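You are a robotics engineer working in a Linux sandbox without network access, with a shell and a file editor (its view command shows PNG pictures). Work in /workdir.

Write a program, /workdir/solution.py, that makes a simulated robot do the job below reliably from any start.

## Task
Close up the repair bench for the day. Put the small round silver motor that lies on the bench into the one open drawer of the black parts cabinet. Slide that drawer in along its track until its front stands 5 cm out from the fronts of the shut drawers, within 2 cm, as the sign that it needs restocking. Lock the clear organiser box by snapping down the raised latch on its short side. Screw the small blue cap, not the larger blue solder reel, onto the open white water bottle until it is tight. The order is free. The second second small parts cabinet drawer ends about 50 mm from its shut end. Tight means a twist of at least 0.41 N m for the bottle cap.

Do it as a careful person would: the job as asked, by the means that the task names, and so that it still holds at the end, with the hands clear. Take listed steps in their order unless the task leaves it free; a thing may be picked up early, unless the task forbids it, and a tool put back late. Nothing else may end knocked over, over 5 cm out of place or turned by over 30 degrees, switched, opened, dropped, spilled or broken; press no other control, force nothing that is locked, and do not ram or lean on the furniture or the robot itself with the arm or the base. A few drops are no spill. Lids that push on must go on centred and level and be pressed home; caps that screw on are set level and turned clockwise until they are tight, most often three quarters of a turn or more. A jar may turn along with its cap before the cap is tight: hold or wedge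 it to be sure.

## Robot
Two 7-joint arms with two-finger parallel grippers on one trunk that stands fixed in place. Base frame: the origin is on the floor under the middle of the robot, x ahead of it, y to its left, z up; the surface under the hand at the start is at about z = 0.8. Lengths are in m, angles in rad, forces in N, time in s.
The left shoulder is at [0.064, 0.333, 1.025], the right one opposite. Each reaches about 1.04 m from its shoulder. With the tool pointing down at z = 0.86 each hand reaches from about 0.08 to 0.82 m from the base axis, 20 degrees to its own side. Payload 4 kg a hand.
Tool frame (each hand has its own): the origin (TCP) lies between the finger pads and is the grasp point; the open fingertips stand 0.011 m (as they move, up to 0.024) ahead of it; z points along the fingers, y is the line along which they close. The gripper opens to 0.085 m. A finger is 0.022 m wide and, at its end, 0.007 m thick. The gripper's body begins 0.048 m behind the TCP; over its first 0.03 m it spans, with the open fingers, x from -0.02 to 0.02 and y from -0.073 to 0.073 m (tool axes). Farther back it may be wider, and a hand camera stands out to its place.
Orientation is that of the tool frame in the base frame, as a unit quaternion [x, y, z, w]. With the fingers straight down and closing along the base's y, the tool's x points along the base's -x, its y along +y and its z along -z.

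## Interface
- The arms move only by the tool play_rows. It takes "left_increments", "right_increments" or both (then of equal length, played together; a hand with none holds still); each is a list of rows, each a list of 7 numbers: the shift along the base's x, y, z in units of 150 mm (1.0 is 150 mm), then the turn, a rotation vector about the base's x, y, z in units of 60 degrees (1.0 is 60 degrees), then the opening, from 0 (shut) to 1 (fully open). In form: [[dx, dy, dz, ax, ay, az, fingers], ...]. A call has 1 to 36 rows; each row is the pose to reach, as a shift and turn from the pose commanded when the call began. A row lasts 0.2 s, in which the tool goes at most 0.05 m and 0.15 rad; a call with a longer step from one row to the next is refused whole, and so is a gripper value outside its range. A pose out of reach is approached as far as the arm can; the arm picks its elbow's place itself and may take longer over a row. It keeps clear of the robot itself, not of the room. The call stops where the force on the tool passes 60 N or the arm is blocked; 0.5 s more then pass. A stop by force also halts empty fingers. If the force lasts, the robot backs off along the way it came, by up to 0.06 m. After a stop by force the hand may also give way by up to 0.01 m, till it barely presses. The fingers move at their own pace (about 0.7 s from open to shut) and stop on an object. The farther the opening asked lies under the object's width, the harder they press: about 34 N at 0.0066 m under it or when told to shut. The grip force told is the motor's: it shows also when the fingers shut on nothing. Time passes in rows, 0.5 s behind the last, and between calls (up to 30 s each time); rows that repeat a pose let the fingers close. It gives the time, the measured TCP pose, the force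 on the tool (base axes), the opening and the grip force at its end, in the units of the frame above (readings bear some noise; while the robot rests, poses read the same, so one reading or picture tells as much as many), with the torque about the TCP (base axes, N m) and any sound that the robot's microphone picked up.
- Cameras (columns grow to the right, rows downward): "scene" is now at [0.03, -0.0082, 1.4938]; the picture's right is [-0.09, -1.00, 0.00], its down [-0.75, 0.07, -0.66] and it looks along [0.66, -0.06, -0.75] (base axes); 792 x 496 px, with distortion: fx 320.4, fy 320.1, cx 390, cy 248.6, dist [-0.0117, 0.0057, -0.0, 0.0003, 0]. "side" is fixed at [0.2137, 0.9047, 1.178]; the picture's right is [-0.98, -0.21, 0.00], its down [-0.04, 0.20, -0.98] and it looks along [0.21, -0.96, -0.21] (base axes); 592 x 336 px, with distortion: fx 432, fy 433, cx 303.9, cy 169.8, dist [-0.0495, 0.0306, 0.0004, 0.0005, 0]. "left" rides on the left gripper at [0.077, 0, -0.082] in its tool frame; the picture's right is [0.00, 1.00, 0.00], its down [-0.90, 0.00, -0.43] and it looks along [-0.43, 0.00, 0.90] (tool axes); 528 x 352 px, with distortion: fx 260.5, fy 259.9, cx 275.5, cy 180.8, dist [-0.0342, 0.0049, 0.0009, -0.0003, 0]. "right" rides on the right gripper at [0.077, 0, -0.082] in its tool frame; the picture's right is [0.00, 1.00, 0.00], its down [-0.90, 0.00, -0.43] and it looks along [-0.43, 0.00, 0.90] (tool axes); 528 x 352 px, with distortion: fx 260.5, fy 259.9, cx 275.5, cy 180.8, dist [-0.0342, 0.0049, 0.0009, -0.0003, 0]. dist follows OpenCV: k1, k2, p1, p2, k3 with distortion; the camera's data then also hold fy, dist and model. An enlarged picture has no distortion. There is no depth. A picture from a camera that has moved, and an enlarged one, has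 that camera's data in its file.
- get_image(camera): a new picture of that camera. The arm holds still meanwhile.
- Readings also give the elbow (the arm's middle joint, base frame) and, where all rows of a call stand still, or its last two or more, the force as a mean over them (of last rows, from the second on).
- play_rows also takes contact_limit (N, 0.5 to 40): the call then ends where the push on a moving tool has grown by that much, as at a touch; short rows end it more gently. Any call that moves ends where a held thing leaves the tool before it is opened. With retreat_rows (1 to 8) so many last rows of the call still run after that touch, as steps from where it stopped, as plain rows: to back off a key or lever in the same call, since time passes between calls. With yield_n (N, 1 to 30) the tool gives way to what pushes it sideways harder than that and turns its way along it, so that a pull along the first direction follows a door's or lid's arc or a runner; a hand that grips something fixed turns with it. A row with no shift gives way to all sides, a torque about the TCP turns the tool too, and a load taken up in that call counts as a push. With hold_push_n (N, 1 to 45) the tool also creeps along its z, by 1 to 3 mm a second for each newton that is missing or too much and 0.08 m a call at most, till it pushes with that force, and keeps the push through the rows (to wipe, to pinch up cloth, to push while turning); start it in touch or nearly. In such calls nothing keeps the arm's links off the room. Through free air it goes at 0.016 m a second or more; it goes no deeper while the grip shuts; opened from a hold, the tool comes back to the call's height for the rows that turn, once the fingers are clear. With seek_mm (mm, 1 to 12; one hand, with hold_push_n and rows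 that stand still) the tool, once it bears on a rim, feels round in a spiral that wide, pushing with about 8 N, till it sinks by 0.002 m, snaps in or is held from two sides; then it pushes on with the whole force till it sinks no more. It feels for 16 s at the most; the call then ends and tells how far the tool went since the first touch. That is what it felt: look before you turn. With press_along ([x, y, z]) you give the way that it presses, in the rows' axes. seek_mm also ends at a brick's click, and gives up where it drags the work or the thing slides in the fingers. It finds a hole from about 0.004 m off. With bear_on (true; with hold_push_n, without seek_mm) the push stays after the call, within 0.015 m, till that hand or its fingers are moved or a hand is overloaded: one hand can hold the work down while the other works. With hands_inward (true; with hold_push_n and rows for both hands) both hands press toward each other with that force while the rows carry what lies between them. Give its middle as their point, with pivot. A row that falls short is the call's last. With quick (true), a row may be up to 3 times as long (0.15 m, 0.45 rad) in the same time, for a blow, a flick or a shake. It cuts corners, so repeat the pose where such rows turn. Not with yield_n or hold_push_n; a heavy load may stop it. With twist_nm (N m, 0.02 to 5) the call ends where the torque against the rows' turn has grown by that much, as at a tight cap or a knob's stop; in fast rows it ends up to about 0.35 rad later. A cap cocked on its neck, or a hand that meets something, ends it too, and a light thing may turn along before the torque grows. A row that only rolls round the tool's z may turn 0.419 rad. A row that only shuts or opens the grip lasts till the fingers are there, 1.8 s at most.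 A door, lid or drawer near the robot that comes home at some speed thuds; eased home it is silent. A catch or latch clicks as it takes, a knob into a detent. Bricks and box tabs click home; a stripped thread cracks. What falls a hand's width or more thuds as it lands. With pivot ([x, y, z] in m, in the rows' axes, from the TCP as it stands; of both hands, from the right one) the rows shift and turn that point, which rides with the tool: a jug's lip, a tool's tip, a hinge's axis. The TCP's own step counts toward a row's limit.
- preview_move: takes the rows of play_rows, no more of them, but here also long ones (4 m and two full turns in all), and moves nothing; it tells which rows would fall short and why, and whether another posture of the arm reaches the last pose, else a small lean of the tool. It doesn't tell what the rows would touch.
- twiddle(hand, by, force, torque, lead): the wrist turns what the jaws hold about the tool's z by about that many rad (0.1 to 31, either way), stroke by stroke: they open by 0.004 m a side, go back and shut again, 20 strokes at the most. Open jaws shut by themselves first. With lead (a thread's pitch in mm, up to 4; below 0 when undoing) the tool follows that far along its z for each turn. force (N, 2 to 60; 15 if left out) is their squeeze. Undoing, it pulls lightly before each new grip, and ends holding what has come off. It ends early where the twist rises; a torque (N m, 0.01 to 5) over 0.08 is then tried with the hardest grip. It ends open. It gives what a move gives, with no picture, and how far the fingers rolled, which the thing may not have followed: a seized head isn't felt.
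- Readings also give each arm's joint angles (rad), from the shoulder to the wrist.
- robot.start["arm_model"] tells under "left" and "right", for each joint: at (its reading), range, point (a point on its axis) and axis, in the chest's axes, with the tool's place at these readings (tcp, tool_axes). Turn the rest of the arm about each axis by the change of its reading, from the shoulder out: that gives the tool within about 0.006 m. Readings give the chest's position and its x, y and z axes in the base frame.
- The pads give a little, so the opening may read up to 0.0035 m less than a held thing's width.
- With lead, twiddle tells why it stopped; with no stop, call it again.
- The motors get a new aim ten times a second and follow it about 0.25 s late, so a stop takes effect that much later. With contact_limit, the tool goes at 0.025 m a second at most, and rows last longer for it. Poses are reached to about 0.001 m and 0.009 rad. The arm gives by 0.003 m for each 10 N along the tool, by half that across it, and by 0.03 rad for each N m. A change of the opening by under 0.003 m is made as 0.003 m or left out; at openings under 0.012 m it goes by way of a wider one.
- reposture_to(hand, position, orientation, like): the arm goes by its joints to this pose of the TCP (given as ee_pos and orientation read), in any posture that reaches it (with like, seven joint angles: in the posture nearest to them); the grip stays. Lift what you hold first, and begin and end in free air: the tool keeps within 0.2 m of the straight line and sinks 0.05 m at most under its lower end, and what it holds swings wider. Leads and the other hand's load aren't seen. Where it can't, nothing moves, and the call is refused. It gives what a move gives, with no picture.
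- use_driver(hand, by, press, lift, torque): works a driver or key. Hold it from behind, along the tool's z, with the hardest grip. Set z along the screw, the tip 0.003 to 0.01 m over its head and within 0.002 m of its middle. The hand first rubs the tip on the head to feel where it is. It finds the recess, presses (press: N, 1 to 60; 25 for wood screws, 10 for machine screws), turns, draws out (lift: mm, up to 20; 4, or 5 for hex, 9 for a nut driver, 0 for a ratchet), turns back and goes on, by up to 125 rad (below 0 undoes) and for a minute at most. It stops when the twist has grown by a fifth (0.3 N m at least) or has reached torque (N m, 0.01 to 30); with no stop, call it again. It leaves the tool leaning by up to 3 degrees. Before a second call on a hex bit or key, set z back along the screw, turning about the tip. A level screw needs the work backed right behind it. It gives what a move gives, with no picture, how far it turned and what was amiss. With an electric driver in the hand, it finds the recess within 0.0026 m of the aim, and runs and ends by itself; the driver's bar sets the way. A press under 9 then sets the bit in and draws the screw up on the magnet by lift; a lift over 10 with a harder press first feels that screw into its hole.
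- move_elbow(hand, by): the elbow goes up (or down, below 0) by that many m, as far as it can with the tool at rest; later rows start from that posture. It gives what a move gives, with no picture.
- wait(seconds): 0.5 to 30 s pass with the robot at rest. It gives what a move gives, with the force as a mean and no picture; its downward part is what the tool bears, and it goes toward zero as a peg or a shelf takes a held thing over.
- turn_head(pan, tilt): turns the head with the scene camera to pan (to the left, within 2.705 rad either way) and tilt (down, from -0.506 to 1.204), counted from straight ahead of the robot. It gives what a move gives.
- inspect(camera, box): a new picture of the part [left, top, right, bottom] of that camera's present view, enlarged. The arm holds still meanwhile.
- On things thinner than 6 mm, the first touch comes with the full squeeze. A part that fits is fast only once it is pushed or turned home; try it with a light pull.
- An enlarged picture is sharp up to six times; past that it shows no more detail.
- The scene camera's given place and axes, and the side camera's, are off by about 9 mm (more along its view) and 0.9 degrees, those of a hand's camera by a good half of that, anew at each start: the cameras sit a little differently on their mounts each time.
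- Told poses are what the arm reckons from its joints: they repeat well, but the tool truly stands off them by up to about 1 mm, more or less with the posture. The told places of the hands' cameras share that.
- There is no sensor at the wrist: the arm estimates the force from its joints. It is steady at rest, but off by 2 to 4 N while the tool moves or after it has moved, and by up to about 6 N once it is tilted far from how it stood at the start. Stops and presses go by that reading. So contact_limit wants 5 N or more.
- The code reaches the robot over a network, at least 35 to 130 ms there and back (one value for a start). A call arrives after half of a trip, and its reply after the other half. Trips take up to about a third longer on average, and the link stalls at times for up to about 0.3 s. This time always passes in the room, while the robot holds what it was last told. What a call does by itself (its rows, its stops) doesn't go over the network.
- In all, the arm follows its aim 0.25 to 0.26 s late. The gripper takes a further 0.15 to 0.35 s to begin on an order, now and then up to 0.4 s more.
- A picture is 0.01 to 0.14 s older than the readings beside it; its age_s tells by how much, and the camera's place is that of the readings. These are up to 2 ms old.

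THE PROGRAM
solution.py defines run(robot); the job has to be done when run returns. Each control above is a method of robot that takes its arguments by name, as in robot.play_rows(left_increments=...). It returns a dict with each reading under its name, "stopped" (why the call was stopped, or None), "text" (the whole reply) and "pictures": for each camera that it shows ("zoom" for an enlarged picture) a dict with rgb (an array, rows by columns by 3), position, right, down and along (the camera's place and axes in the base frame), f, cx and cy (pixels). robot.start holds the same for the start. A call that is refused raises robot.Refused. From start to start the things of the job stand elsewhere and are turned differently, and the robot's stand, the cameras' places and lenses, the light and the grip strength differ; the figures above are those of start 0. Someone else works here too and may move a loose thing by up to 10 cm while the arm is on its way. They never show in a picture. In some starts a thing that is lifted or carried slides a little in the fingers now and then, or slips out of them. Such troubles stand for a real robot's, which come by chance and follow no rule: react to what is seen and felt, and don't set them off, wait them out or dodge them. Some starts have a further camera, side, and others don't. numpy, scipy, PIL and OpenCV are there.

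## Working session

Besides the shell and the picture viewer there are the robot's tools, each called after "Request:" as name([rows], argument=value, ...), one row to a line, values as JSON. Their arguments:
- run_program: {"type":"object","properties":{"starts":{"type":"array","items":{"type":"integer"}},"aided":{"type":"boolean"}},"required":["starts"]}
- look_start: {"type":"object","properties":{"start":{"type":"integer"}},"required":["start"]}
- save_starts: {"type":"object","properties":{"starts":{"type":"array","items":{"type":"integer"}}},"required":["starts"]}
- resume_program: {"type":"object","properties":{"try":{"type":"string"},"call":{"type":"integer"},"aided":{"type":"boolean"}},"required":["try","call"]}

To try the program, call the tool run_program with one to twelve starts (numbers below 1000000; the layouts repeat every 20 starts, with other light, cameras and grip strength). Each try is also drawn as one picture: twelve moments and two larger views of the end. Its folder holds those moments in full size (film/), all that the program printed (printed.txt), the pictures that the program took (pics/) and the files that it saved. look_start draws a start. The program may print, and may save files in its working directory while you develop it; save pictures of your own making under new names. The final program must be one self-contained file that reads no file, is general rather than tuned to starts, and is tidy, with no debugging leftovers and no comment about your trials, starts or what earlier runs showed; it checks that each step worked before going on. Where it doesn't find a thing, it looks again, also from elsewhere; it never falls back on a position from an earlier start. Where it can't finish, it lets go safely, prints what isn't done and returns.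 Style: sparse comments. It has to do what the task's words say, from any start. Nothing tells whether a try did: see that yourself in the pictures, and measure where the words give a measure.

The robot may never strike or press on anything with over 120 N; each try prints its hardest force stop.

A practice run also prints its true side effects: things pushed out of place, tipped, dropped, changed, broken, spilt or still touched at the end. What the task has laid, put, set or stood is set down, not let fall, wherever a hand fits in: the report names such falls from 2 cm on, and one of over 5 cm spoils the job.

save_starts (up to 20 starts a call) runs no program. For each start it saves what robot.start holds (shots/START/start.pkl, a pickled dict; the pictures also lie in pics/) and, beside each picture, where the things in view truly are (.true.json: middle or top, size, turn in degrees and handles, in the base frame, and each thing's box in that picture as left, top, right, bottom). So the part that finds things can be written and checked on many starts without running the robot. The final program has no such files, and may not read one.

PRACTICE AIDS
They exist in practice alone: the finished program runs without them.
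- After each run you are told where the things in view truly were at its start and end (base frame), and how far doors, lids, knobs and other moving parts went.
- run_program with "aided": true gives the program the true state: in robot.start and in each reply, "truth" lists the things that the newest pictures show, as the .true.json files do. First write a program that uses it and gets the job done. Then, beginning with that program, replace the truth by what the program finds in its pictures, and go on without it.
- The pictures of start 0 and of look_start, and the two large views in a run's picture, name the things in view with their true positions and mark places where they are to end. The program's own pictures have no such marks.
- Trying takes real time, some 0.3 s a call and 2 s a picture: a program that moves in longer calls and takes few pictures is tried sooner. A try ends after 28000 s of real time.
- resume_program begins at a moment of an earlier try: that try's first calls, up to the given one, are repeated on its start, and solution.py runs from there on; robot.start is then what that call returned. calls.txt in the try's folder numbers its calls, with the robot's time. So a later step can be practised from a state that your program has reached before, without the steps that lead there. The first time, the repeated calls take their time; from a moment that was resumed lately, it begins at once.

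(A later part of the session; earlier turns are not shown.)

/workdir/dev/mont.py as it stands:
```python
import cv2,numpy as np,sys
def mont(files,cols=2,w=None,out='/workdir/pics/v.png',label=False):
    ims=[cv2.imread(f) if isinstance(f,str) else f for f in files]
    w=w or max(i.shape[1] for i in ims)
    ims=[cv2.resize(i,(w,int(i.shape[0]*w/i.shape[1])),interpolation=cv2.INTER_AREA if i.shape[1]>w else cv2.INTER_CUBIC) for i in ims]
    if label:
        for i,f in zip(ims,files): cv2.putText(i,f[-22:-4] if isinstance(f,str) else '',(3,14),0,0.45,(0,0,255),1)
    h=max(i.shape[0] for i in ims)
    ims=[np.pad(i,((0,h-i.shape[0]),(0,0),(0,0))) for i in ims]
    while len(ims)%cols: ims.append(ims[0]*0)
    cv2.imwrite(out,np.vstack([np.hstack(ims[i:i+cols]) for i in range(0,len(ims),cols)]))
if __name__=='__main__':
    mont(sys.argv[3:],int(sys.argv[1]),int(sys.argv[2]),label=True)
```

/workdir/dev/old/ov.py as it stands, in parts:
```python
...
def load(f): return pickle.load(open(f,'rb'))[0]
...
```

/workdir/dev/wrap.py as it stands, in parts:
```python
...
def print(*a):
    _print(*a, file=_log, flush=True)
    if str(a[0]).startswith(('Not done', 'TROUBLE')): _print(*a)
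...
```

```bash
cd /workdir/dev; cat p2.py
```

```text
# ---------------------------------------------------------------- seeing

def ramp(values, low, high):
    return np.clip((values - low) / (high - low), 0, 1).astype(np.float32)


def blueness(rgb):
    return ramp(np.log((rgb[..., 2] + 10.0) / (rgb[..., 0] + 10.0)), 0.12, 0.42)


def thin_lines(image):
    return cv2.morphologyEx(image.astype(np.float32), cv2.MORPH_TOPHAT, np.ones((5, 5)))


def block(near, far, half):
    return lambda u, v: (near <= u) & (u <= far) & (np.abs(v) <= half)


def ring(inner, outer, at=0.0):
    return lambda u, v: (inner <= np.hypot(u - at, v)) & (np.hypot(u - at, v) <= outer)


def without(shape, hole):
    return lambda u, v: shape(u, v) & ~hole(u, v)


class Plan:
    """Views laid out on one level as seen from above, with cues that hardly depend on the light."""

    def __init__(self, views, middle, half, step, skip=()):
        lines = [np.arange(-h, h, step) for h in np.broadcast_to(half, 2)]
        self.step, self.grid = step, np.stack(np.meshgrid(*lines, [0.0]), -1)[:, :, 0] + middle
        rgb = np.zeros(self.grid.shape, np.uint8)
        for view in views:
            cv2.remap(view.rgb, view.project(self.grid).astype(np.float32), None, cv2.INTER_LINEAR, rgb, cv2.BORDER_TRANSPARENT)
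        self.allowed = seen = rgb.any(axis=2)
        if not seen.any():
            raise Trouble("a place to look at was out of the camera's view")
        for place in skip:
            self.allowed = self.allowed & (self.distances(place) > 0.04)
        log = np.log(rgb + np.float32(10))
        light, warmth = log.mean(axis=2), log[..., 0] - log[..., 2]
        self.light = light - np.median(light[seen])
        self.warmth = np.where(seen, warmth - np.percentile(warmth[seen], 60), 0)
        self.blue = blueness(rgb) * (rgb[..., 2] > rgb[..., 1])
        self.grey = ramp(self.warmth, -0.04, -0.14) * ramp(self.warmth, -0.5, -0.35)
        self.brass = ramp(self.warmth, 0.05, 0.3)
        self.bare = ramp(np.abs(self.warmth), 0.12, 0.07) * ramp(self.light, -1.0, -0.7)

    def distances(self, place):
        return np.linalg.norm((self.grid - place)[..., :2], axis=2)

    def mask(self, shape, yaw, reach=None):
        n = (len(self.grid) - 1) / 2 if reach is None else int(reach / self.step)
        x, y = np.meshgrid(*[np.arange(-n, n + 1) * self.step] * 2)
        return shape(x * np.cos(yaw) + y * np.sin(yaw), y * np.cos(yaw) - x * np.sin(yaw))

    def match(self, parts, reach, yaws=(0.0,)):
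        """Where the cues, each averaged over its part of a shape, have the largest weighted product."""
        n = int(reach / self.step)
        best = Found(-1, None, None)
        for yaw in yaws:
            score = self.allowed[n:-n, n:-n]
            for cue, part, weight in parts:
                mask = self.mask(part, yaw, reach).astype(np.float32)
                score = score * np.abs(cv2.matchTemplate(cue, mask / mask.sum(), cv2.TM_CCORR)) ** weight
            if score.max() > best.score:
                best = Found(score.max(), self.grid[n:, n:][np.unravel_index(score.argmax(), score.shape)], yaw)
        return best


def see_motor(plan):
    """A grey can with a brass weight before it; the yaw points to the weight."""
    parts = [(plan.grey, block(-0.007, 0.007, 0.009), 1), (plan.brass, block(0.0125, 0.0175, 0.0065), 0.5),
             (plan.bare, ring(0.017, 0.022, 0.004), 3)]
    return plan.match(parts, 0.027, np.arange(0, 2 * np.pi, min(0.2, 150 * plan.step)))


def see_cap(plan):
    """A blue disc that is smaller than the solder reel."""
    return plan.match([(plan.blue, ring(0, CAP_R), 1), (1 - plan.blue, ring(0.022, 0.026), 2)], 0.027)


def see_neck(plan):
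    """The open bottle: a thin blue collar on a white shoulder, round a darker mouth."""
    collar = ramp(thin_lines(-plan.warmth), 0.05, 0.2)
    plain = (1 - plan.blue) * (1 - collar)
    white = ramp(plan.light, 0, 0.25) * plain
    halves = [lambda u, v, a=a: ring(0.015, 0.0175)(u, v) & (u * np.cos(a) + v * np.sin(a) > 0.004)
              for a in np.arange(4) * np.pi / 2]
    parts = [(plain, ring(0, 0.012), 3), (1 - white, ring(0, 0.015), 0.3), (plain, ring(0.02, 0.03), 3), (white, ring(0.02, 0.038), 1)]
    return plan.match(parts + [(collar, half, 0.25) for half in halves], 0.039)


def see_capped(plan):
    """The cap on the bottle's white shoulder."""
    white = ramp(plan.light, 0, 0.25) * (1 - plan.blue)
    return plan.match([(plan.blue, ring(0, CAP_R), 1), (1 - plan.blue, ring(0.02, 0.026), 1), (white, ring(0.02, 0.03), 1)], 0.031)


def see_lid(plan):
    """The clear box: a grey rectangle with a bright outline."""
    def lid(margin):
        return block(-LID_L - margin, LID_L + margin, LID_W + margin)

    lines = ramp(thin_lines(plan.light), 0.04, 0.15)
    parts = [(lines, without(lid(0.002), lid(-0.002)), 1), (plan.grey, lid(0), 1), (plan.bare, without(lid(0.02), lid(0.008)), 1)]
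    return plan.match(parts, 0.17, np.arange(0, np.pi, 0.025))


def see_latch(views, hinge, yaw):
    """The raised latch: a pale flap with bare bench round it. Its place is that of its hinge."""
    plan = Plan(views, hinge, 0.06, 0.0005)
    pale, flap = ramp(plan.warmth, -0.03, -0.08), block(0.002, 0.022, 0.018)
    parts = [(pale, flap, 1), (1 - pale, block(0.0235, 0.029, 0.018), 1), (1 - pale, without(block(0.008, 0.022, 0.025), flap), 1)]
    found = plan.match(parts, 0.04, [yaw])
    return found if found.score > 0.6 and abs((found.at - hinge) @ heading(yaw)) < 0.008 else None


MOTOR = Thing("motor", see_motor, MOTOR_R, 0.0013, 0.35)
CAP = Thing("cap", see_cap, CAP_H / 2, 0.0013, 0.8)
NECK = Thing("bottle's neck", see_neck, RING_Z, 0.0012, 0.125)
CAPPED = Thing("capped bottle", see_capped, CAPPED_Z - CAP_H / 4, 0.001, 0.4)
BOX = Thing("organiser box", see_lid, LID_Z, 0.002, 0.2)


def fit_circle(view, guess, side, arc=1.45):
    """The middle of the level blue circle near `guess`, from its far (side 1) or near (-1) edge."""
    blue = cv2.GaussianBlur(view.rgb[..., 2] - view.rgb[..., 0].astype(np.float32), None, 1.2)
    spokes = np.array([heading(bearing(side * (guess - view.pos)) + a) for a in np.linspace(-arc, arc, 60)])
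    x = np.array([guess[0], guess[1], CAP_R])
    for reach in (0.012, 0.006, 0.002, 0.001):
        points = at_height(x, guess[2]) + spokes[:, None] * (x[2] + np.arange(-reach, reach, 0.00005))[:, None]
        profiles = cv2.remap(blue, view.project(points).astype(np.float32), None, cv2.INTER_LINEAR)
        falls = -gaussian_filter1d(profiles, 4, order=1, mode="nearest")
        edge = points[np.arange(len(spokes)), falls.argmax(axis=1), :2]
        x = least_squares(lambda x: np.r_[np.linalg.norm(edge - x[:2], axis=1) - x[2], (x[2] - CAP_R) * reach * 300],
                          x, loss="cauchy", f_scale=reach / 8, x_scale=0.001).x
    on_circle = np.abs(np.linalg.norm(edge - x[:2], axis=1) - x[2]) < 0.0003
    if np.mean(on_circle & (profiles[:, 0] - profiles[:, -1] > 12)) < 0.7 or abs(x[2] - CAP_R) > 0.0015:
        raise Trouble("a blue edge is not where it was seen before")
    return at_height(x, guess[2])


def see_labels(view):
    """Rays to the middles of pale, wide patches with writing on them, and how far off their width puts them."""
    grey, found = cv2.cvtColor(view.rgb, cv2.COLOR_RGB2GRAY), []
    for level in range(240, 80, -5):
        mask = (grey > level).astype(np.uint8)
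        for contour in cv2.findContours(mask, cv2.RETR_CCOMP, cv2.CHAIN_APPROX_SIMPLE)[0]:
            short, long = sorted(cv2.minAreaRect(contour)[1])
            if 25 < long and 3.2 * short < long < 9 * short and cv2.contourArea(contour) > 0.72 * long * short:
                inside = cv2.fillConvexPoly(np.zeros_like(mask), cv2.convexHull(contour), 1) > 0
                if 0.45 < mask[inside].mean() < 0.95:
                    pixels = np.argwhere(inside)[:, ::-1]
                    found.append((*pixels.mean(axis=0), np.sqrt(12 * np.linalg.eigvalsh(np.cov(pixels.T))[1])))
    labels = []
    for group in groups(found, lambda a, b: apart(a, b) < 5):
        if len(group) > 2:
            u, v, width = np.median(group, axis=0)
            ray = view.rays([u, v])[0]
            labels.append((ray, LABEL_W * view.K[0, 0] / width / (ray @ view.R[:, 2])))
    return labels


def see_cabinet(views):
    """Roughly where the labels crowd, or None."""
    points = [view.pos + ray * far for view in views for ray, far in see_labels(view)]
    crowds = [[q for q in points if np.linalg.norm(q - p) < 0.2] for p in points]
    crowd = max(crowds, key=len, default=[])
    return np.median(crowd, axis=0) if len(crowd) >= 4 else None


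def see_drawer(views):
    """The drawer whose label stands out from the plane of the other labels, or None."""
    seen, points = [(view.pos, ray, far) for view in views for ray, far in see_labels(view)], []
    for (pa, a, far_a), (pb, b, far_b) in itertools.combinations(seen, 2):
        if np.linalg.norm(pa - pb) > 0.05:
            point, miss = meet(pa, a, pb, b)
            sizes = np.linalg.norm([point - pa, point - pb], axis=1) / [far_a, far_b]
            if abs(miss) < 0.006 and np.all(np.abs(sizes - 1) < 0.18):
                points.append(point)
    labels = np.array([np.median(g, axis=0) for g in groups(points, lambda a, b: np.linalg.norm(a - b) < 0.015) if len(g) > 1])
    planes = [labels[np.abs((labels - a) @ heading(bearing(b - a) + np.pi / 2)) < 0.006]
              for a, b in itertools.combinations(labels, 2) if apart(a, b) > 0.15]
    shut = max(planes, key=len, default=[])
    if len(shut) < 4:
        return None
    middle = shut.mean(axis=0)
    inward = np.r_[np.linalg.svd((shut - middle)[:, :2])[2][1], 0]
    inward *= np.sign(inward @ (middle - views[0].pos))
    out = (middle - labels) @ inward
    return Drawer(labels[out.argmax()], inward, out.max()) if out.max() > 0.015 else None
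```

```bash
cd /workdir/dev; cat p3.py
```

```text
# ---------------------------------------------------------------- moving

class Arm:
    def __init__(self, rig, name):
        self.rig, self.name, self.side = rig, name, 1 if name == "left" else -1
        model, chest = rig.last["arm_model"][name], np.array(rig.last["chest position"])
        self.at, self.range = np.array(model["at"]), np.array(model["range"])
        self.points, self.axes = np.array(model["point"]) + chest, np.array(model["axis"])
        self.tcp, self.tool = np.array(model["tcp"]) + chest, np.array(model["tool_axes"]).T
        self.shoulder = self.points[1]
        self.opening = OPEN
        self.taken_at = None  # the pose in which the hand took what it carries

    def read(self, what):
        return self.rig.last[f"{self.name}_{what}"]

    @property
    def p(self):
        return np.array(self.read("ee_pos"))

    @property
    def R(self):
        return Rot.from_quat(self.read("orientation"))

    @property
    def width(self):
        return self.read("gripper_width")

    def outward(self, p):
        return bearing(p - self.shoulder)

    def forward(self, q):
        R, t, points, axes = np.eye(3), np.zeros(3), [], []
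        turns = Rot.from_rotvec(self.axes * (q - self.at)[:, None]).as_matrix()
        for turn, point, axis in zip(turns, self.points, self.axes):
            points.append(R @ point + t)
            axes.append(R @ axis)
            t, R = t + R @ (point - turn @ point), R @ turn
        return R @ self.tcp + t, R @ self.tool, np.array(points), np.array(axes)

    def posture(self, p, R):
        """Joint angles with the elbow up for this pose, and how far they keep from their limits."""
        q = np.array([-self.side * self.outward(p - R.apply([0, 0, 0.31])), 0.5, 0, 1.4, 0, 1.2, 0])
        free = [0, 1, 3, 4, 5, 6]
        for _ in range(60):
            tcp, tool, points, axes = self.forward(q)
            error = np.r_[p - tcp, 0.3 * (R * Rot.from_matrix(tool).inv()).as_rotvec()]
            if np.linalg.norm(error) < 1e-3:
                if q[5] < 0:
                    q[4:] = q[4] + np.pi, -q[5], q[6] + np.pi
                q = (q + np.pi) % (2 * np.pi) - np.pi
                return q, min(*(q - self.range[:, 0]), *(self.range[:, 1] - q), q[3] - 0.2)
            J = np.c_[np.cross(axes, tcp - points), 0.3 * axes].T[:, free]
            step = np.linalg.solve(J.T @ J + 1e-4 * np.eye(6), J.T @ error)
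            q[free] += step * min(1, 0.4 / np.abs(step).max())
        return q, -1

    def aloft(self, p, R):
        """The place in free air over `p`, drawn in if it would be out of reach."""
        high = self.rig.above(p)
        places = (high - back * heading(self.outward(p)) for back in (0, 0.02, 0.04, 0.06))
        return next((place for place in places if self.posture(place, R)[1] > 0.2), high)

    def ease(self, p, R):
        """The least room in the joints on the way down to this pose."""
        return min(self.posture(p, R)[1], self.posture(self.aloft(p, R), R)[1])

    def easiest(self, poses):
        """The first of the poses that leaves the joints ample room, or else the one that leaves most."""
        return max(poses, key=lambda pose: min(self.ease(*pose), 0.5))

    def play(self, steps, **options):
        """Steps are (shift, turn) from the present pose."""
        rows = [floats([*shift / 0.15, *turn / (np.pi / 3), min(1, self.opening / OPEN)]) for shift, turn in steps]
        return self.rig.call("play_rows", **{f"{self.name}_increments": rows}, **options)

    def grip(self, opening):
        self.opening = opening
        self.play(STILL)

    def slide(self, p, R=None, speed=0.2, **options):
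        """A straight move that may be stopped; gives the reply."""
        R = self.R if R is None else R
        while True:
            shift, turn = p - self.p, (R * self.R.inv()).as_rotvec()
            n = int(max(np.linalg.norm(shift) / (0.2 * speed), np.linalg.norm(turn) / 0.14)) + 1
            steps = [(shift * i / n, turn * i / n) for i in range(1, min(n, 35) + 1)]
            reply = self.play(steps + steps[-1:], **options)
            if n <= 35 or reply["stopped"] or np.linalg.norm(p - self.p) > np.linalg.norm(shift):
                return reply

    def move(self, p, R=None, **options):
        """A straight move that has to arrive."""
        R = self.R if R is None else R
        for _ in range(3):
            stopped = self.slide(p, R, **options)["stopped"]
            if np.linalg.norm(p - self.p) < (0.004 if stopped else 0.002) and (R * self.R.inv()).magnitude() < 0.05:
                return
            if stopped:
                break
        raise Trouble(f"the {self.name} hand was stopped on its way")

    def settle(self, p, R):
        """Moves until the hand stands right at `p`."""
        for _ in range(4):
            self.move(p, R, speed=0.1)
            if apart(p, self.p) < 0.0003:
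                return

    def roll(self, angle, **options):
        """Turns clockwise as seen from above, by 3.6 rad at most."""
        n = int(abs(angle) / 0.1) + 1
        return self.play([(np.zeros(3), -UP * angle * i / n) for i in range(1, min(n, 36) + 1)], **options)

    def twist(self):
        """The torque against a clockwise turn, at rest."""
        return self.rig.call("wait", seconds=0.5)[f"{self.name}_wrist_torque"][2]

    def rise(self):
        if self.p[2] < self.rig.above(self.p)[2] - 0.02:
            self.move(self.aloft(self.p, self.R))

    def travel(self, p, R):
        """To a pose by way of the free air above the bench."""
        if self.ease(p, R) < 0.05:
            raise Trouble(f"a place is out of the {self.name} arm's reach")
        self.rise()
        high = self.aloft(p, R)
        if np.linalg.norm(high - self.p) > 0.003 or (R * self.R.inv()).magnitude() > 0.02:
            try:
                self.reposture(high, R)
            except Refusal:
                self.move(high)
                self.reposture(high, R)
        self.move(p, R)

    def reposture(self, p, R):
        pose = dict(position=floats(p), orientation=floats(R.as_quat()), like=floats(self.posture(p, R)[0]))
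        if self.rig.call("reposture_to", hand=self.name, **pose)["stopped"]:
            raise Trouble(f"the {self.name} hand was stopped, or lost what it carried")

    def park(self):
        self.travel(np.array([0.36, 0.58 * self.side, self.rig.bench + FREE_AIR]), attitude(0.7 * self.side))

    def take(self, p, R, width):
        """Goes down to `p`, grips a thing of about this width and lifts it a little."""
        self.grip(width + 0.016)
        self.move(p + 0.03 * UP, R)
        self.move(p, R, contact_limit=10)
        self.grip(0)
        self.taken_at = self.p, self.R
        self.move(p + 0.02 * UP, R, speed=0.05)
        self.check_load(width)

    def check_load(self, width):
        if abs(self.width - width) > 0.004:
            raise Trouble(f"the {self.name} hand does not hold what it should")

    def release(self, margin=0.016):
        self.grip(self.width + margin)
        self.taken_at = None

    def set_down(self, p, R):
        """Lowers the load from just over `p` until it stands, and lets go."""
        self.move(p + 0.02 * UP, R)
        self.slide(p - 0.0005 * UP, R, contact_limit=6)
        self.release()

    def let_go(self):
        """Puts back what the hand carries, and leaves it open in free air."""
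        if self.taken_at is not None and self.width > 0.004:
            p, R = self.taken_at
            if apart(p, self.p) > 0.01:
                self.travel(p + 0.02 * UP, R)
            self.set_down(p, R)
        elif self.opening == 0 and self.width > 0.004:
            self.release()
        self.taken_at = None
        self.rise()
        if self.opening < OPEN:
            self.grip(OPEN)


class Rig:
    """The robot, and what it has seen of the bench."""

    def __init__(self, robot):
        self.robot, self.last = robot, robot.start
        self.left, self.right = Arm(self, "left"), Arm(self, "right")
        self.mounts = {camera: np.zeros(6) for camera in ("left", "right", "scene")}
        self.bench = 0.8
        self.overview = self.bottle = self.drawer = self.first_look = None
        self.cap_started = False

    def call(self, name, **arguments):
        try:
            self.last = getattr(self.robot, name)(**arguments)
        except self.robot.Refused as refusal:
            raise Refusal(f"a move was refused: {refusal}") from refusal
        return self.last

    def above(self, p):
        return at_height(p, max(p[2], self.bench + FREE_AIR))

    def shift_camera(self, arm, shift):
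        """Corrects the place of a hand's camera by a shift in the base frame."""
        self.mounts[arm.name][:3] += View(self.picture(arm.name), np.zeros(6)).R.T @ shift

    def picture(self, camera):
        return self.robot.get_image(camera=camera)["pictures"][camera]

    def enlarged(self, camera, corner, span):
        box = [int(v) for v in (*corner, *(corner + span))]
        return View(self.robot.inspect(camera=camera, box=box)["pictures"]["zoom"], self.mounts[camera])

    def look(self, arm, at, half):
        """The hand camera's whole picture, and an enlargement that reaches `half` to each side of `at`."""
        whole = View(self.picture(arm.name), self.mounts[arm.name])
        share = 2 * half * whole.K[0, 0] / np.linalg.norm(at - whole.pos) / whole.size[1]
        span = whole.size * np.clip(share, 1 / 6, 0.9)
        return [whole, self.enlarged(arm.name, np.clip(whole.project(at) - span / 2, 0, whole.size - span), span)]

    def circle(self, arm, guess, side, **options):
        return fit_circle(self.look(arm, guess, 0.035)[1], guess, side, **options)

    def scan(self, camera, n):
        """The whole picture and its n by n enlarged parts."""
        whole = View(self.picture(camera), self.mounts[camera])
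        span = whole.size * 1.1 / n
        corners = itertools.product(*[np.linspace(0, room, n) for room in whole.size - span])
        return [whole] + [self.enlarged(camera, np.array(corner), span) for corner in corners]

    def overhead(self, arm, p):
        """Looks down on a place from high up, as steeply as the arm allows."""
        lean = np.clip(1.5 * (apart(p, arm.shoulder) - 0.1), 0, 0.44)
        arm.travel(*camera_pose(at_height(p, self.bench + 0.05), attitude(arm.outward(p), lean), 0.45))

    def surveys(self, arm):
        """Views of the bench: the head's last ones, new ones, and then the hand's from several places."""
        if self.overview is not None:
            yield self.overview
        self.left.park()
        self.right.park()
        self.call("turn_head", pan=0.0, tilt=0.85)
        self.overview = self.scan("scene", 3)
        yield self.overview
        for x, y in ((0.4, 0.0), (0.35, 0.3), (0.55, 0.25), (0.55, -0.05), (0.35, -0.2)):
            self.overhead(arm, np.array([x, y * arm.side, 0]))
            yield self.scan(arm.name, 2)

    def spot(self, thing, views, near, half, step=None, skip=(), strictness=1.0):
        found = thing.see(Plan(views, at_height(near, self.bench + thing.level), half, step or thing.step, skip))
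        return found if found.score > strictness * thing.enough else None

    def guesses(self, arm, thing):
        """Places where a thing may be, from one survey after another."""
        tried = []
        for survey in self.surveys(arm):
            for _ in range(2):
                guess = self.spot(thing, survey, (0.5, 0), (0.42, 0.75), skip=tried[-4:], strictness=0.6)
                if guess is not None:
                    tried.append(guess.at)
                    yield guess.at

    def locate(self, arm, thing, half=0.15, known=None):
        """Finds a thing and confirms it from above; gives the find and the views of it."""
        for guess in itertools.chain([] if known is None else [known], self.guesses(arm, thing)):
            try:
                self.overhead(arm, guess)
            except Trouble:
                continue
            views = self.look(arm, at_height(guess, self.bench + thing.level), min(half, 0.17))
            self.note_bottle(views, guess)
            found = self.spot(thing, views, guess, half)
            if found is not None:
                return found, views
        raise Trouble(f"the {thing.name} was not found")

    def note_bottle(self, views, near):
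        found = self.spot(NECK, views, near, 0.25)
        if found is not None:
            self.bottle = found.at

    def clearance(self, p, R, width):
        """The gap between the hand and the bottle."""
        if self.bottle is None:
            return np.inf
        middles, radii = hand_balls(p, R, width)
        lows = middles[:, 2] - radii / 2 - self.bench
        bottle = np.interp(lows, [SHOULDER_Z, RING_Z, RIM_Z + 0.02, RIM_Z + 0.1], [BOTTLE_R, RING_R, RING_R, -0.1])
        return np.min(np.linalg.norm((middles - self.bottle)[:, :2], axis=1) - radii - bottle)

    def roomiest(self, arm, poses, width):
        """The first of the poses that is in reach and well clear of the bottle, or else the clearest."""
        gaps = [min(self.clearance(p, R, width), 0.012) for p, R in poses]
        for i in np.argsort(np.negative(gaps), kind="stable"):
            if gaps[i] > 0.003 and arm.ease(*poses[i]) > 0.15:
                return poses[i]
        raise Trouble(f"there is no room for the {arm.name} hand")

    def grasp_pose(self, middle, R, width):
        """The pose that has `middle` between the pads and the fingertips just off the bench."""
        edges = np.linspace(-FINGER_W / 2, FINGER_W / 2, 23)
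        pad = R.apply([(x, 0, tip_reach(width) - back) for x in edges for back in np.arange(0, 0.035, 0.0005)])
        z = self.bench + 0.003 - pad[:, 2].min()
        touching = pad[np.abs(z + pad[:, 2] - middle[2]) < 0.002]
        return at_height(middle - touching.mean(axis=0), z), R

    def best_grasp(self, arm, middle, yaws, width, views):
        """As upright a grasp as there is room for, with the fingers coming down on bare bench."""
        plan = Plan(views, middle, 0.04, 0.001)
        fingers = without(block(-0.013, 0.013, width / 2 + 0.017), block(-1, 1, width / 2 + 0.003))
        clutter = {yaw: max(0, 0.85 - plan.bare[plan.mask(fingers, yaw)].mean()) for yaw in yaws}
        choices = sorted(itertools.product(LEANS, yaws), key=lambda c: abs(c[0]) + 3 * clutter[c[1]])
        return self.roomiest(arm, [self.grasp_pose(middle, attitude(yaw, lean), width) for lean, yaw in choices], width + 0.016)
```

```bash
cd /workdir/dev; cat p4.py; cat wrap.py; cat x_flip.py; cat data.py
```

```text
# ---------------------------------------------------------------- the steps

def get_ready(rig):
    """Calibrates both hand cameras and finds the bottle, which the hands have to keep clear of."""
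    heights = []
    for arm, other in ((rig.left, rig.right), (rig.right, rig.left)):
        other.park()
        pictures = [rig.robot.start["pictures"][arm.name]]
        for x, y, yaw, lean, toward in ((0.55, 0.15, -2.1, 0, 0), (0.6, 0.05, -1.0, 0.5, 0), (0.6, 0.1, 0.1, 0.65, -0.7),
                                        (0.55, 0.2, 1.2, 0.4, 0.6), (0.62, 0.1, 0.2, 0.9, 0.1)):
            R = attitude(yaw * arm.side, lean, toward * arm.side)
            distance = (FREE_AIR + R.apply(CAMERA_AT)[2]) / -R.apply(CAMERA_ALONG)[2]
            arm.travel(*camera_pose(np.array([x, y * arm.side, rig.bench]), R, distance))
            pictures.append(rig.picture(arm.name))
        rig.mounts[arm.name], height = calibrate(pictures)
        heights.append(height)
    rig.bench = np.mean(heights)
    rig.bottle = rig.locate(rig.left, NECK)[0].at


def find_latch(rig):
    """The raised latch on one of the box's short sides, or None."""
    lid, views = rig.locate(rig.left, BOX, 0.29)
    ends = [see_latch(views, lid.at + heading(yaw) * (LID_L + 0.003), yaw) for yaw in (lid.yaw, lid.yaw + np.pi)]
    return max(filter(None, ends), key=lambda end: end.score, default=None)


def lock_box(rig):
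    arm = rig.left
    rig.right.park()
    latch = find_latch(rig)
    if latch is None:
        raise Trouble("no raised latch is in sight")
    out = heading(latch.yaw)
    attitudes = [attitude(latch.yaw + np.pi + turn, lean, latch.yaw + np.pi / 2)
                 for lean in (0, 0.3, -0.3) for turn in (0, 0.3, -0.3, 0.6, -0.6)]
    p, R = rig.roomiest(arm, [(latch.at + 0.023 * out, R) for R in attitudes], 0)
    arm.grip(0)
    arm.travel(p + 0.07 * UP, R)
    latch = see_latch(rig.look(arm, latch.at, 0.06), latch.at, latch.yaw)
    if latch is None:
        raise Trouble("the box is no longer where it was")
    for further in (0, 0.001, 0.002, 0.003):
        p = latch.at + (0.023 - further) * out
        arm.move(p + 0.04 * UP, R)
        clicked = "click" in str(arm.slide(p - 3 * further * UP, R, contact_limit=15).get("heard"))
        arm.move(p + 0.04 * UP, R)
        if clicked:
            break
    arm.let_go()
    if find_latch(rig) is not None or not clicked:
        raise Trouble("the latch did not snap down")


def find_drawer(rig):
    """Measures the open drawer from several places before the cabinet."""
    arm = rig.right
    rig.left.park()

    def measure(target, facing):
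        views = []
        for turn, height in ((-0.45, 0.36), (-0.1, 0.34), (0.2, 0.4), (0.05, 0.47), (-0.28, 0.44), (-0.6, 0.46)):
            arm.travel(at_height(target - 0.28 * heading(facing + turn), rig.bench + height), attitude(facing + 0.6 * turn, 1.05))
            views.append(rig.look(arm, target, 0.15)[1])
            drawer = see_drawer(views)
            if drawer is not None:
                return drawer
        return None

    drawer = rig.drawer and measure(rig.drawer.label + rig.drawer.inward * rig.drawer.out / 2, bearing(rig.drawer.inward))
    surveys = rig.surveys(arm)
    while drawer is None:
        survey = next(surveys, None)
        if survey is None:
            raise Trouble("the open drawer was not found")
        cabinet = see_cabinet(survey)
        if cabinet is not None:
            drawer = measure(cabinet, arm.outward(cabinet))
    rig.drawer = drawer
    return drawer


def pick_motor(rig):
    """Gives the height of the grasp over the bench."""
    arm, width = rig.right, 2 * MOTOR_R
    motor, views = rig.locate(arm, MOTOR)
    p, R = rig.best_grasp(arm, motor.at, [motor.yaw, motor.yaw + np.pi], width, views)
    arm.travel(p + 0.07 * UP, R)
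    near = rig.spot(MOTOR, rig.look(arm, motor.at, 0.04), motor.at, 0.045, step=0.0005)
    if near is None or apart(near.at, motor.at) > 0.012 or np.cos(near.yaw - motor.yaw) < 0.9:
        raise Trouble("the motor is no longer where it was")
    arm.take(*rig.grasp_pose(near.at, Rot.from_rotvec(np.sin(near.yaw - motor.yaw) * UP) * R, width), width)
    return arm.taken_at[0][2] - rig.bench


def motor_in_drawer(rig, place, R):
    """Whether something has appeared in the drawer since the first look into it."""
    arm = rig.right
    rig.first_look = rig.first_look or (place, R, None)
    place, R, empty = rig.first_look
    arm.travel(arm.aloft(place, R), R)
    plan = Plan(rig.look(arm, place, 0.07), place + MOTOR_R * UP, 0.065, 0.0005)
    if empty is None:
        rig.first_look = place, R, plan.light
        return False
    return plan.match([(ramp(np.abs(plan.light - empty), 0.1, 0.3), ring(0, MOTOR_R), 1)], 0.011).score > 0.25


def store_motor(rig):
    arm = rig.right
    drawer = rig.drawer or find_drawer(rig)
    R = attitude(bearing(drawer.inward), 0.44)
    place = drawer.label + 0.052 * drawer.inward - FLOOR_UNDER_LABEL * UP
    if motor_in_drawer(rig, place, R):
        return
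    grasp_height = pick_motor(rig)
    arm.travel(place + 0.1 * UP, R)
    arm.check_load(2 * MOTOR_R)
    arm.slide(place + (grasp_height + 0.002) * UP, R, contact_limit=6)
    if arm.p[2] > place[2] + grasp_height + 0.02:
        raise Trouble("the hand was stopped above the drawer")
    arm.check_load(2 * MOTOR_R)
    arm.release(0.006)
    arm.move(place + 0.1 * UP, R, speed=0.05)
    arm.let_go()
    if not motor_in_drawer(rig, place, R):
        raise Trouble("the motor is not seen in the drawer")


def set_drawer(rig):
    arm = rig.right
    for _ in range(3):
        drawer = find_drawer(rig)
        excess = drawer.out - DRAWER_OUT
        if excess < 0.008:
            break
        R = attitude(bearing(drawer.inward), 0.6)
        touch = drawer.label + 0.003 * UP - R.apply([FINGER_W / 2, 0, tip_reach(0)])
        before = touch - 0.025 * drawer.inward
        arm.grip(0)
        arm.travel(before, R)
        arm.slide(touch + excess * drawer.inward, R, contact_limit=25)
        arm.move(before, R)
        arm.let_go()
    if abs(drawer.out - DRAWER_OUT) > 0.016:
        raise Trouble(f"the drawer stands {drawer.out * 100:.1f} cm out")


def wound_back(arm, p):
    """Fingers down over `p`, with the wrist at the start of its clockwise range."""
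    return attitude(arm.outward(p) + 2.6)


def centre_on_neck(rig):
    """Measures the neck from opposite sides, which also shows what is left of the camera's error."""
    arm = rig.left
    neck, seen = rig.locate(arm, NECK)[0].at, []
    for turn in (np.pi, 0):
        arm.travel(neck + HOVER * UP, Rot.from_rotvec(-turn * UP) * wound_back(arm, neck))
        seen.append(rig.circle(arm, neck, -1))
    error = (seen[0] - seen[1]) / 2
    if np.linalg.norm(error) > 0.0035:
        raise Trouble("the bottle moved while it was measured")
    rig.shift_camera(arm, error)
    rig.bottle = seen[1] + error


def pick_cap(rig):
    """Gives the middle of the cap's underside in the tool's frame."""
    arm, width = rig.left, 2 * CAP_R
    cap, views = rig.locate(arm, CAP)
    yaws = arm.outward(cap.at) + np.array(sorted(np.arange(-2.4, 2.5, 0.2), key=lambda a: abs(a - 1.0)))
    p, R = rig.best_grasp(arm, cap.at, yaws, width, views)
    arm.travel(p + (HOVER - 0.01) * UP, R)
    top = rig.circle(arm, at_height(cap.at, rig.bench + CAP_EDGE_Z), 1)
    arm.take(*rig.grasp_pose(at_height(top, rig.bench + CAP_H / 2), R, width), width)
    rig.look(arm, arm.p + R.apply([0, 0, 0.011]), 0.03)
    p, R = arm.taken_at
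    return R.inv().apply(at_height(top, rig.bench) - p) * [1, 0, 1]


def turning_poses(rig, middle, yaw):
    """Two poses with the same hold on the cap: lying flat, and on its side with the upper face toward `yaw`."""
    flat = at_height(middle, rig.bench + CAP_H / 2)
    p, R = rig.grasp_pose(flat, attitude(yaw, 0.95), 2 * CAP_R)
    quarter = Rot.from_rotvec(np.pi / 2 * heading(yaw + np.pi / 2))
    return (p, R), (at_height(middle, rig.bench + CAP_R) + quarter.apply(p - flat), quarter * R)


def start_cap(rig):
    """Sets the cap on the neck and runs it on a little."""
    arm = rig.left
    rig.right.park()
    centre_on_neck(rig)
    held = pick_cap(rig)
    R = wound_back(arm, rig.bottle)
    arm.travel(rig.bottle + HOVER * UP, R)
    arm.check_load(2 * CAP_R)
    rig.bottle = rig.circle(arm, rig.bottle, -1)
    rig.look(arm, arm.p + R.apply([0, 0, 0.011]), 0.03)
    on_rim = at_height(rig.bottle, rig.bench + RIM_Z) - R.apply(held)
    seated = on_rim[2] - 0.006
    arm.settle(on_rim + 0.005 * UP, R)
    arm.slide(on_rim - 0.011 * UP, R, contact_limit=6)
    for reach in (3, 5):
        arm.check_load(2 * CAP_R)
        if arm.p[2] > seated:
            arm.play(STILL, hold_push_n=8, seek_mm=reach)
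        arm.roll(1.2, hold_push_n=8)
    if arm.p[2] > seated:
        raise Trouble("the cap did not go down on the neck")
    rig.bottle, rig.cap_started = arm.p, True
    arm.release()


def hold_bottle(rig):
    """Takes the bottle by its shoulder with the level right hand, while the left one watches."""
    arm, watcher = rig.right, rig.left
    top = rig.circle(watcher, at_height(rig.locate(watcher, CAPPED, known=rig.bottle)[0].at, rig.bench + CAPPED_Z), 1)
    rig.bottle = hold = at_height(top, rig.bench + SHOULDER_Z)
    R = arm.easiest([(hold, attitude(a - np.pi, np.pi / 2, a)) for a in arm.outward(hold) + np.arange(0.3, 1.35, 0.1)])[1]
    beyond = bearing(R.apply(UP)) + np.array([0, 0.4, -0.4, 0.8, -0.8])
    watcher.travel(*watcher.easiest([(hold + 0.18 * heading(a) + 0.18 * UP, attitude(a)) for a in beyond]))
    arm.travel(hold + 0.23 * UP, R)
    plan = Plan(rig.look(watcher, top, 0.04), top, 0.02, 0.0005)
    blue = plan.blue[plan.distances(top) < CAP_R].mean()
    print("   blue", blue)
    if blue < 0.8:
        raise Trouble("the bottle is no longer where it was")
    arm.move(hold + 0.06 * UP, R, speed=0.12)
    arm.slide(hold, R, contact_limit=10)
    arm.grip(0)
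    if arm.p[2] > hold[2] + 0.008 or arm.width < 0.07:
        raise Trouble("the right hand did not get hold of the bottle")


def turn_cap(rig, top):
    """One stroke of the left wrist; gives the twist that the cap held at its end."""
    arm = rig.left
    R = wound_back(arm, top)
    arm.move(top + 0.03 * UP, R)
    arm.move(top + 0.009 * UP, R, contact_limit=10)
    arm.grip(0)
    arm.check_load(2 * CAP_R)
    slack = arm.twist()
    if any(arm.roll(2.2, twist_nm=0.35, hold_push_n=5)["stopped"] for _ in range(2)):
        for _ in range(10):
            if arm.twist() - slack > TWIST:
                break
            arm.roll(0.06)
    held = arm.twist()
    arm.release()
    return held - arm.twist()


def tighten_cap(rig):
    arm = rig.left
    hold_bottle(rig)
    top = at_height(rig.bottle, rig.bench + CAPPED_Z)
    for _ in range(4):
        arm.travel(top + HOVER * UP, wound_back(arm, top))
        top = rig.circle(arm, top, 1)
        arm.grip(2 * CAP_R + 0.016)
        twist = turn_cap(rig, top)
        print("   twist", twist)
        if twist > TIGHT:
            return
    raise Trouble("the cap did not come tight")


def cap_bottle(rig):
    if not rig.cap_started:
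        start_cap(rig)
    tighten_cap(rig)


def clear_hands(rig):
    for arm in (rig.left, rig.right):
        arm.let_go()
        arm.park()


def attempt(rig, step, tries):
    """Runs a step, afresh after each trouble; gives the last trouble, or None when it is done."""
    for _ in range(tries):
        try:
            step(rig)
            return None
        except Trouble as trouble:
            last = trouble
        finally:
            clear_hands(rig)
    return last


def run(robot):
    rig = Rig(robot)
    for step in (get_ready, lock_box, store_motor, set_drawer, cap_bottle):
        trouble = attempt(rig, step, 3)
        if trouble:
            print(f"Not done: {step.__name__}: {trouble}")


# ======== development logging
import traceback as _tb
np.set_printoptions(precision=4, suppress=True, linewidth=200)
_T = {}
_log = open('log.txt', 'w')
_print = print
def print(*a):
    _print(*a, file=_log, flush=True)
    if str(a[0]).startswith(('Not done', 'TROUBLE')): _print(*a)
def _note(r):
    for t in r.get("truth") or []: _T[t["name"]] = t
    return r
_call = Rig.call
_n = [0]
def _lcall(self, name, **kw):
    r = _call(self, name, **kw); _n[0] += 1
    h = kw.get("hand") or ("right" if "right_increments" in kw else "left")
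    opts = {k: v for k, v in kw.items() if k in ("contact_limit", "hold_push_n", "twist_nm", "seek_mm")}
    if opts or r["stopped"] or r.get("heard") or name == "wait" or globals().get("VERBOSE"):
        print(f"   t={r['time']:.0f} {name[:5]} {h[0]} {opts} p={np.array(r[h+'_ee_pos'])} w={r[h+'_gripper_width']} F={r[h+'_wrist_force']} Tz={r[h+'_wrist_torque'][2]} q7={r[h+'_joint angles'][6]}", r.get("heard") or "", (r["stopped"] or "")[:90])
    return r
Rig.call = _lcall
def _wrap(owner, name, show):
    f = owner[name] if isinstance(owner, dict) else getattr(owner, name)
    def g(*a, **k):
        r = f(*a, **k); s = show(r, a, k)
        if s: print("  ", name, s)
        return r
    g.__name__ = name
    owner.__setitem__(name, g) if isinstance(owner, dict) else setattr(owner, name, g)
_G = globals()
_enl = Rig.enlarged
_k = [0]
def _look(self, arm, at, half, _f=Rig.look):
    r = _f(self, arm, at, half); print("   look", arm.name, _tb.extract_stack()[-2].name, "t=%.1f" % self.last["time"]); return r
Rig.look = _look
_match = Plan.match
_last = [None]
def _lmatch(self, *a, **k):
    _last[0] = _match(self, *a, **k); return _last[0]
Plan.match = _lmatch
_wrap(Rig, "spot", lambda r, a, k: f"{a[1].name} {_last[0].score:.2f} {_last[0].at} yaw {_last[0].yaw:.2f}" + ("" if r else " NO"))
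_wrap(_G, "see_latch", lambda r, a, k: f"{_last[0].score:.2f} {_last[0].at}")
_wrap(_G, "fit_circle", lambda r, a, k: f"{r} guess {a[1]}")
_wrap(_G, "see_cabinet", lambda r, a, k: f"{r}")
_wrap(_G, "see_drawer", lambda r, a, k: f"{r}")
_wrap(_G, "calibrate", lambda r, a, k: f"{r[0]} {r[1]:.4f}")
_wrap(Rig, "roomiest", lambda r, a, k: f"{r[0]} z {r[1].apply(UP)} x {r[1].apply([1,0,0])} gap {a[0].clearance(*r, a[3]):.3f}")
_attempt = attempt
def attempt(rig, step, tries):
    def logged(rig):
        print("STEP", step.__name__, "t=%.0f" % rig.last["time"])
        try: return step(rig)
        except Trouble as t:
            print("TROUBLE", t, [f"{f.name}:{f.lineno}" for f in _tb.extract_tb(t.__traceback__)][1:]); raise
    logged.__name__ = step.__name__
    return _attempt(rig, logged, tries)
import pickle
def run(robot):
    rig = Rig(robot); arm = rig.left; D = {}
    get_ready(rig); rig.right.park()
    def truth(name):
        r = robot.get_image(camera=arm.name)
        t = [t for t in r["truth"] if t["name"] == name][0]; print("TRUTH", t); return t
    def shots(tag, name, at, arm):
        arm.let_go(); rig.overhead(arm, at)
        t = [t for t in robot.get_image(camera=arm.name)["truth"] if t["name"] == name][0]; print("TRUTH", tag, t)
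        at = np.array(t["centre"]); S = dict(truth=t, over=rig.look(arm, at, 0.15) + rig.look(arm, at, 0.04)[1:], near=[])
        for a in (1.5, 0.3, -0.9):
            R = attitude(arm.outward(at) + a)
            if rig.clearance(at + 0.1 * UP, R, OPEN) > 0.01:
                arm.travel(at + 0.1 * UP, R); S["near"].append(rig.look(arm, at, 0.035)[1])
        arm.park(); rig.call("turn_head", pan=0.0, tilt=0.85); S["head"] = rig.scan("scene", 3)
        D[tag] = {k: [vars(x) for x in v] if k != "truth" else v for k, v in S.items()}; D["bench"] = rig.bench
        pickle.dump(D, open("data.pkl", "wb")); return at
    def turn(a, b, width):
        arm.travel(a[0] + 0.05 * UP, a[1]); arm.take(*a, width); arm.move(b[0] + 0.025 * UP, b[1]); arm.set_down(*b)
    cap = rig.locate(arm, CAP)[0].at
    cap = shots("up", "bottle cap", cap, arm)
    def quality(yaw):
        P = turning_poses(rig, cap, yaw) + turning_poses(rig, cap, yaw + np.pi)
        return min(min(arm.ease(*q), 0.5, 20 * rig.clearance(*q, 0.05)) for q in P)
    Q = {y: quality(y) for y in np.arange(0, np.pi, 0.2)}; yaw = max(Q, key=Q.get); print({round(k, 1): round(v, 2) for k, v in Q.items()})
    flat, side = turning_poses(rig, cap, yaw); turn(flat, side, 2 * CAP_R)
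    cap = shots("side", "bottle cap", cap, arm); D["yaw"] = yaw
    flat, side = turning_poses(rig, cap, yaw + np.pi); turn(side, flat, 2 * CAP_R)
    cap = shots("down", "bottle cap", cap, arm)
    arm = rig.right
    m = rig.locate(arm, MOTOR)[0]
    p, R = rig.grasp_pose(m.at, attitude(m.yaw + np.pi, 0.9), 0.02)
    quarter = Rot.from_rotvec(np.pi / 2 * heading(m.yaw + np.pi + np.pi / 2))
    turn((p, R), (m.at + 0.002 * UP + quarter.apply(p - m.at), quarter * R), 0.02)
    shots("motor", "rumble motor", m.at, arm)
import pickle,glob,sys,numpy as np
sys.path.insert(0,'/workdir/dev')
from mont import mont
np.set_printoptions(precision=2,suppress=True,linewidth=170)
def runs(pat='013_*'):
    for f in sorted(glob.glob(f'/workdir/runs/{pat}/data.pkl')):
        D=pickle.load(open(f,'rb')); T={}
        for p in D.values():
            for t in p.get('truth') or []: T[t['name']]=t
        yield f.split('/')[-2],D,T
def bgr(p): return (p['rgb'] if isinstance(p,dict) else p)[...,::-1].copy()
import json,cv2,os
def pic(run,num,mount=np.zeros(6)):
    from main import View
    f=[g for g in glob.glob(f'/workdir/runs/{run}/pics/{num:03d}_*.png')][0]
    d=json.load(open(f[:-4]+'.json')); d=d.get('camera_data',d); d['rgb']=cv2.imread(f)[...,::-1]
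    for k in ('position','right','down','along'): d[k]=np.array(d[k])
    return View(d,np.array(mount))
import re
def looks(run):
    """[(arm, who, zoom number)], mounts, bench, log"""
    log=open(f'/workdir/runs/{run}/log.txt').read()
    m=[np.array(x.split(),float) for x in re.findall(r'calibrate \[(.*?)\]',log)]
    bench=np.mean([float(x) for x in re.findall(r'calibrate \[.*?\] ([\d.]+)',log)])
    L=re.findall(r'look (\w+) (\w+) t=',log)
    names=[p.split('/')[-1][:-4] for p in sorted(glob.glob(f'/workdir/runs/{run}/pics/*.png'))]
    pairs=[int(b.split('_')[0]) for a,b,c in zip(names,names[1:],names[2:]+['x_x']) if a.split('_')[1] in('left','right') and b.endswith('zoom') and not c.endswith('zoom')]
    return [(a,w,n) for (a,w),n in zip(L,pairs)],dict(left=m[0],right=m[1]),bench,log
```

```bash
cd /workdir/dev; grep -h TRUTH ../runs/021_*/log.txt | cut -c1-400; cat mont.py; python - <<'E'
import pickle,glob,cv2,numpy as np
from data import *
ims=[]
for f in sorted(glob.glob('/workdir/runs/021_*/data.pkl')):
    D=pickle.load(open(f,'rb')); print(f,D.keys(),D.get('yaw'))
    for k in ('up','side','down'):
        S=D[k]
        row=[S['over'][2]]+S['near']
        for i in range(4):
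            ims.append(cv2.resize(row[min(i,len(row)-1)]['rgb'][...,::-1],(330,220)))
g=np.vstack([np.hstack(ims[i:i+4]) for i in range(0,len(ims),4)])
cv2.imwrite('/workdir/pics/v.png',g[:220*6]); print(g.shape)
E
```

```text
TRUTH up {'name': 'bottle cap', 'centre': [0.37, -0.04, 0.808], 'size': [0.034, 0.034, 0.016], 'yaw': -90.0, 'tilt': 0, 'foot_top_z': [0.8, 0.816]}
TRUTH side {'name': 'bottle cap', 'centre': [0.366, -0.036, 0.817], 'size': [0.034, 0.034, 0.016], 'yaw': -56.0, 'tilt': 90, 'foot_top_z': [0.794, 0.84]}
TRUTH down {'name': 'bottle cap', 'centre': [0.366, -0.036, 0.808], 'size': [0.034, 0.034, 0.016], 'yaw': 4.0, 'tilt': 180, 'foot_top_z': [0.8, 0.816]}
TRUTH up {'name': 'bottle cap', 'centre': [0.37, 0.01, 0.808], 'size': [0.034, 0.034, 0.016], 'yaw': -90.0, 'tilt': 0, 'foot_top_z': [0.8, 0.816]}
TRUTH side {'name': 'bottle cap', 'centre': [0.369, 0.009, 0.817], 'size': [0.034, 0.034, 0.016], 'yaw': -45.0, 'tilt': 90, 'foot_top_z': [0.793, 0.84]}
TRUTH down {'name': 'bottle cap', 'centre': [0.369, 0.009, 0.808], 'size': [0.034, 0.034, 0.016], 'yaw': -2.0, 'tilt': 180, 'foot_top_z': [0.8, 0.816]}
TRUTH up {'name': 'bottle cap', 'centre': [0.32, -0.04, 0.808], 'size': [0.034, 0.034, 0.016], 'yaw': -90.0, 'tilt': 0, 'foot_top_z': [0.8, 0.816]}
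TRUTH side {'name': 'bottle cap', 'centre': [0.322, -0.042, 0.817], 'size': [0.034, 0.034, 0.016], 'yaw': -56.0, 'tilt': 90, 'foot_top_z': [0.795, 0.839]}
TRUTH down {'name': 'bottle cap', 'centre': [0.324, -0.041, 0.808], 'size': [0.034, 0.034, 0.016], 'yaw': -37.0, 'tilt': 180, 'foot_top_z': [0.8, 0.816]}
import cv2,numpy as np,sys
def mont(files,cols=2,w=None,out='/workdir/pics/v.png',label=False):
    ims=[cv2.imread(f) if isinstance(f,str) else f for f in files]
    w=w or max(i.shape[1] for i in ims)
    ims=[cv2.resize(i,(w,int(i.shape[0]*w/i.shape[1])),interpolation=cv2.INTER_AREA if i.shape[1]>w else cv2.INTER_CUBIC) for i in ims]
    if label:
        for i,f in zip(ims,files): cv2.putText(i,f[-22:-4] if isinstance(f,str) else '',(3,14),0,0.45,(0,0,255),1)
    h=max(i.shape[0] for i in ims)
    ims=[np.pad(i,((0,h-i.shape[0]),(0,0),(0,0))) for i in ims]
    while len(ims)%cols: ims.append(ims[0]*0)
    cv2.imwrite(out,np.vstack([np.hstack(ims[i:i+cols]) for i in range(0,len(ims),cols)]))
if __name__=='__main__':
    mont(sys.argv[3:],int(sys.argv[1]),int(sys.argv[2]),label=True)
/workdir/runs/021_start55/data.pkl dict_keys(['up', 'bench', 'side', 'yaw', 'down']) 0.6000000000000001
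/workdir/runs/021_start62/data.pkl dict_keys(['up', 'bench', 'side', 'yaw', 'down']) 0.8
/workdir/runs/021_start66/data.pkl dict_keys(['up', 'bench', 'side', 'yaw', 'down']) 0.6000000000000001
(1980, 1320, 3)
```

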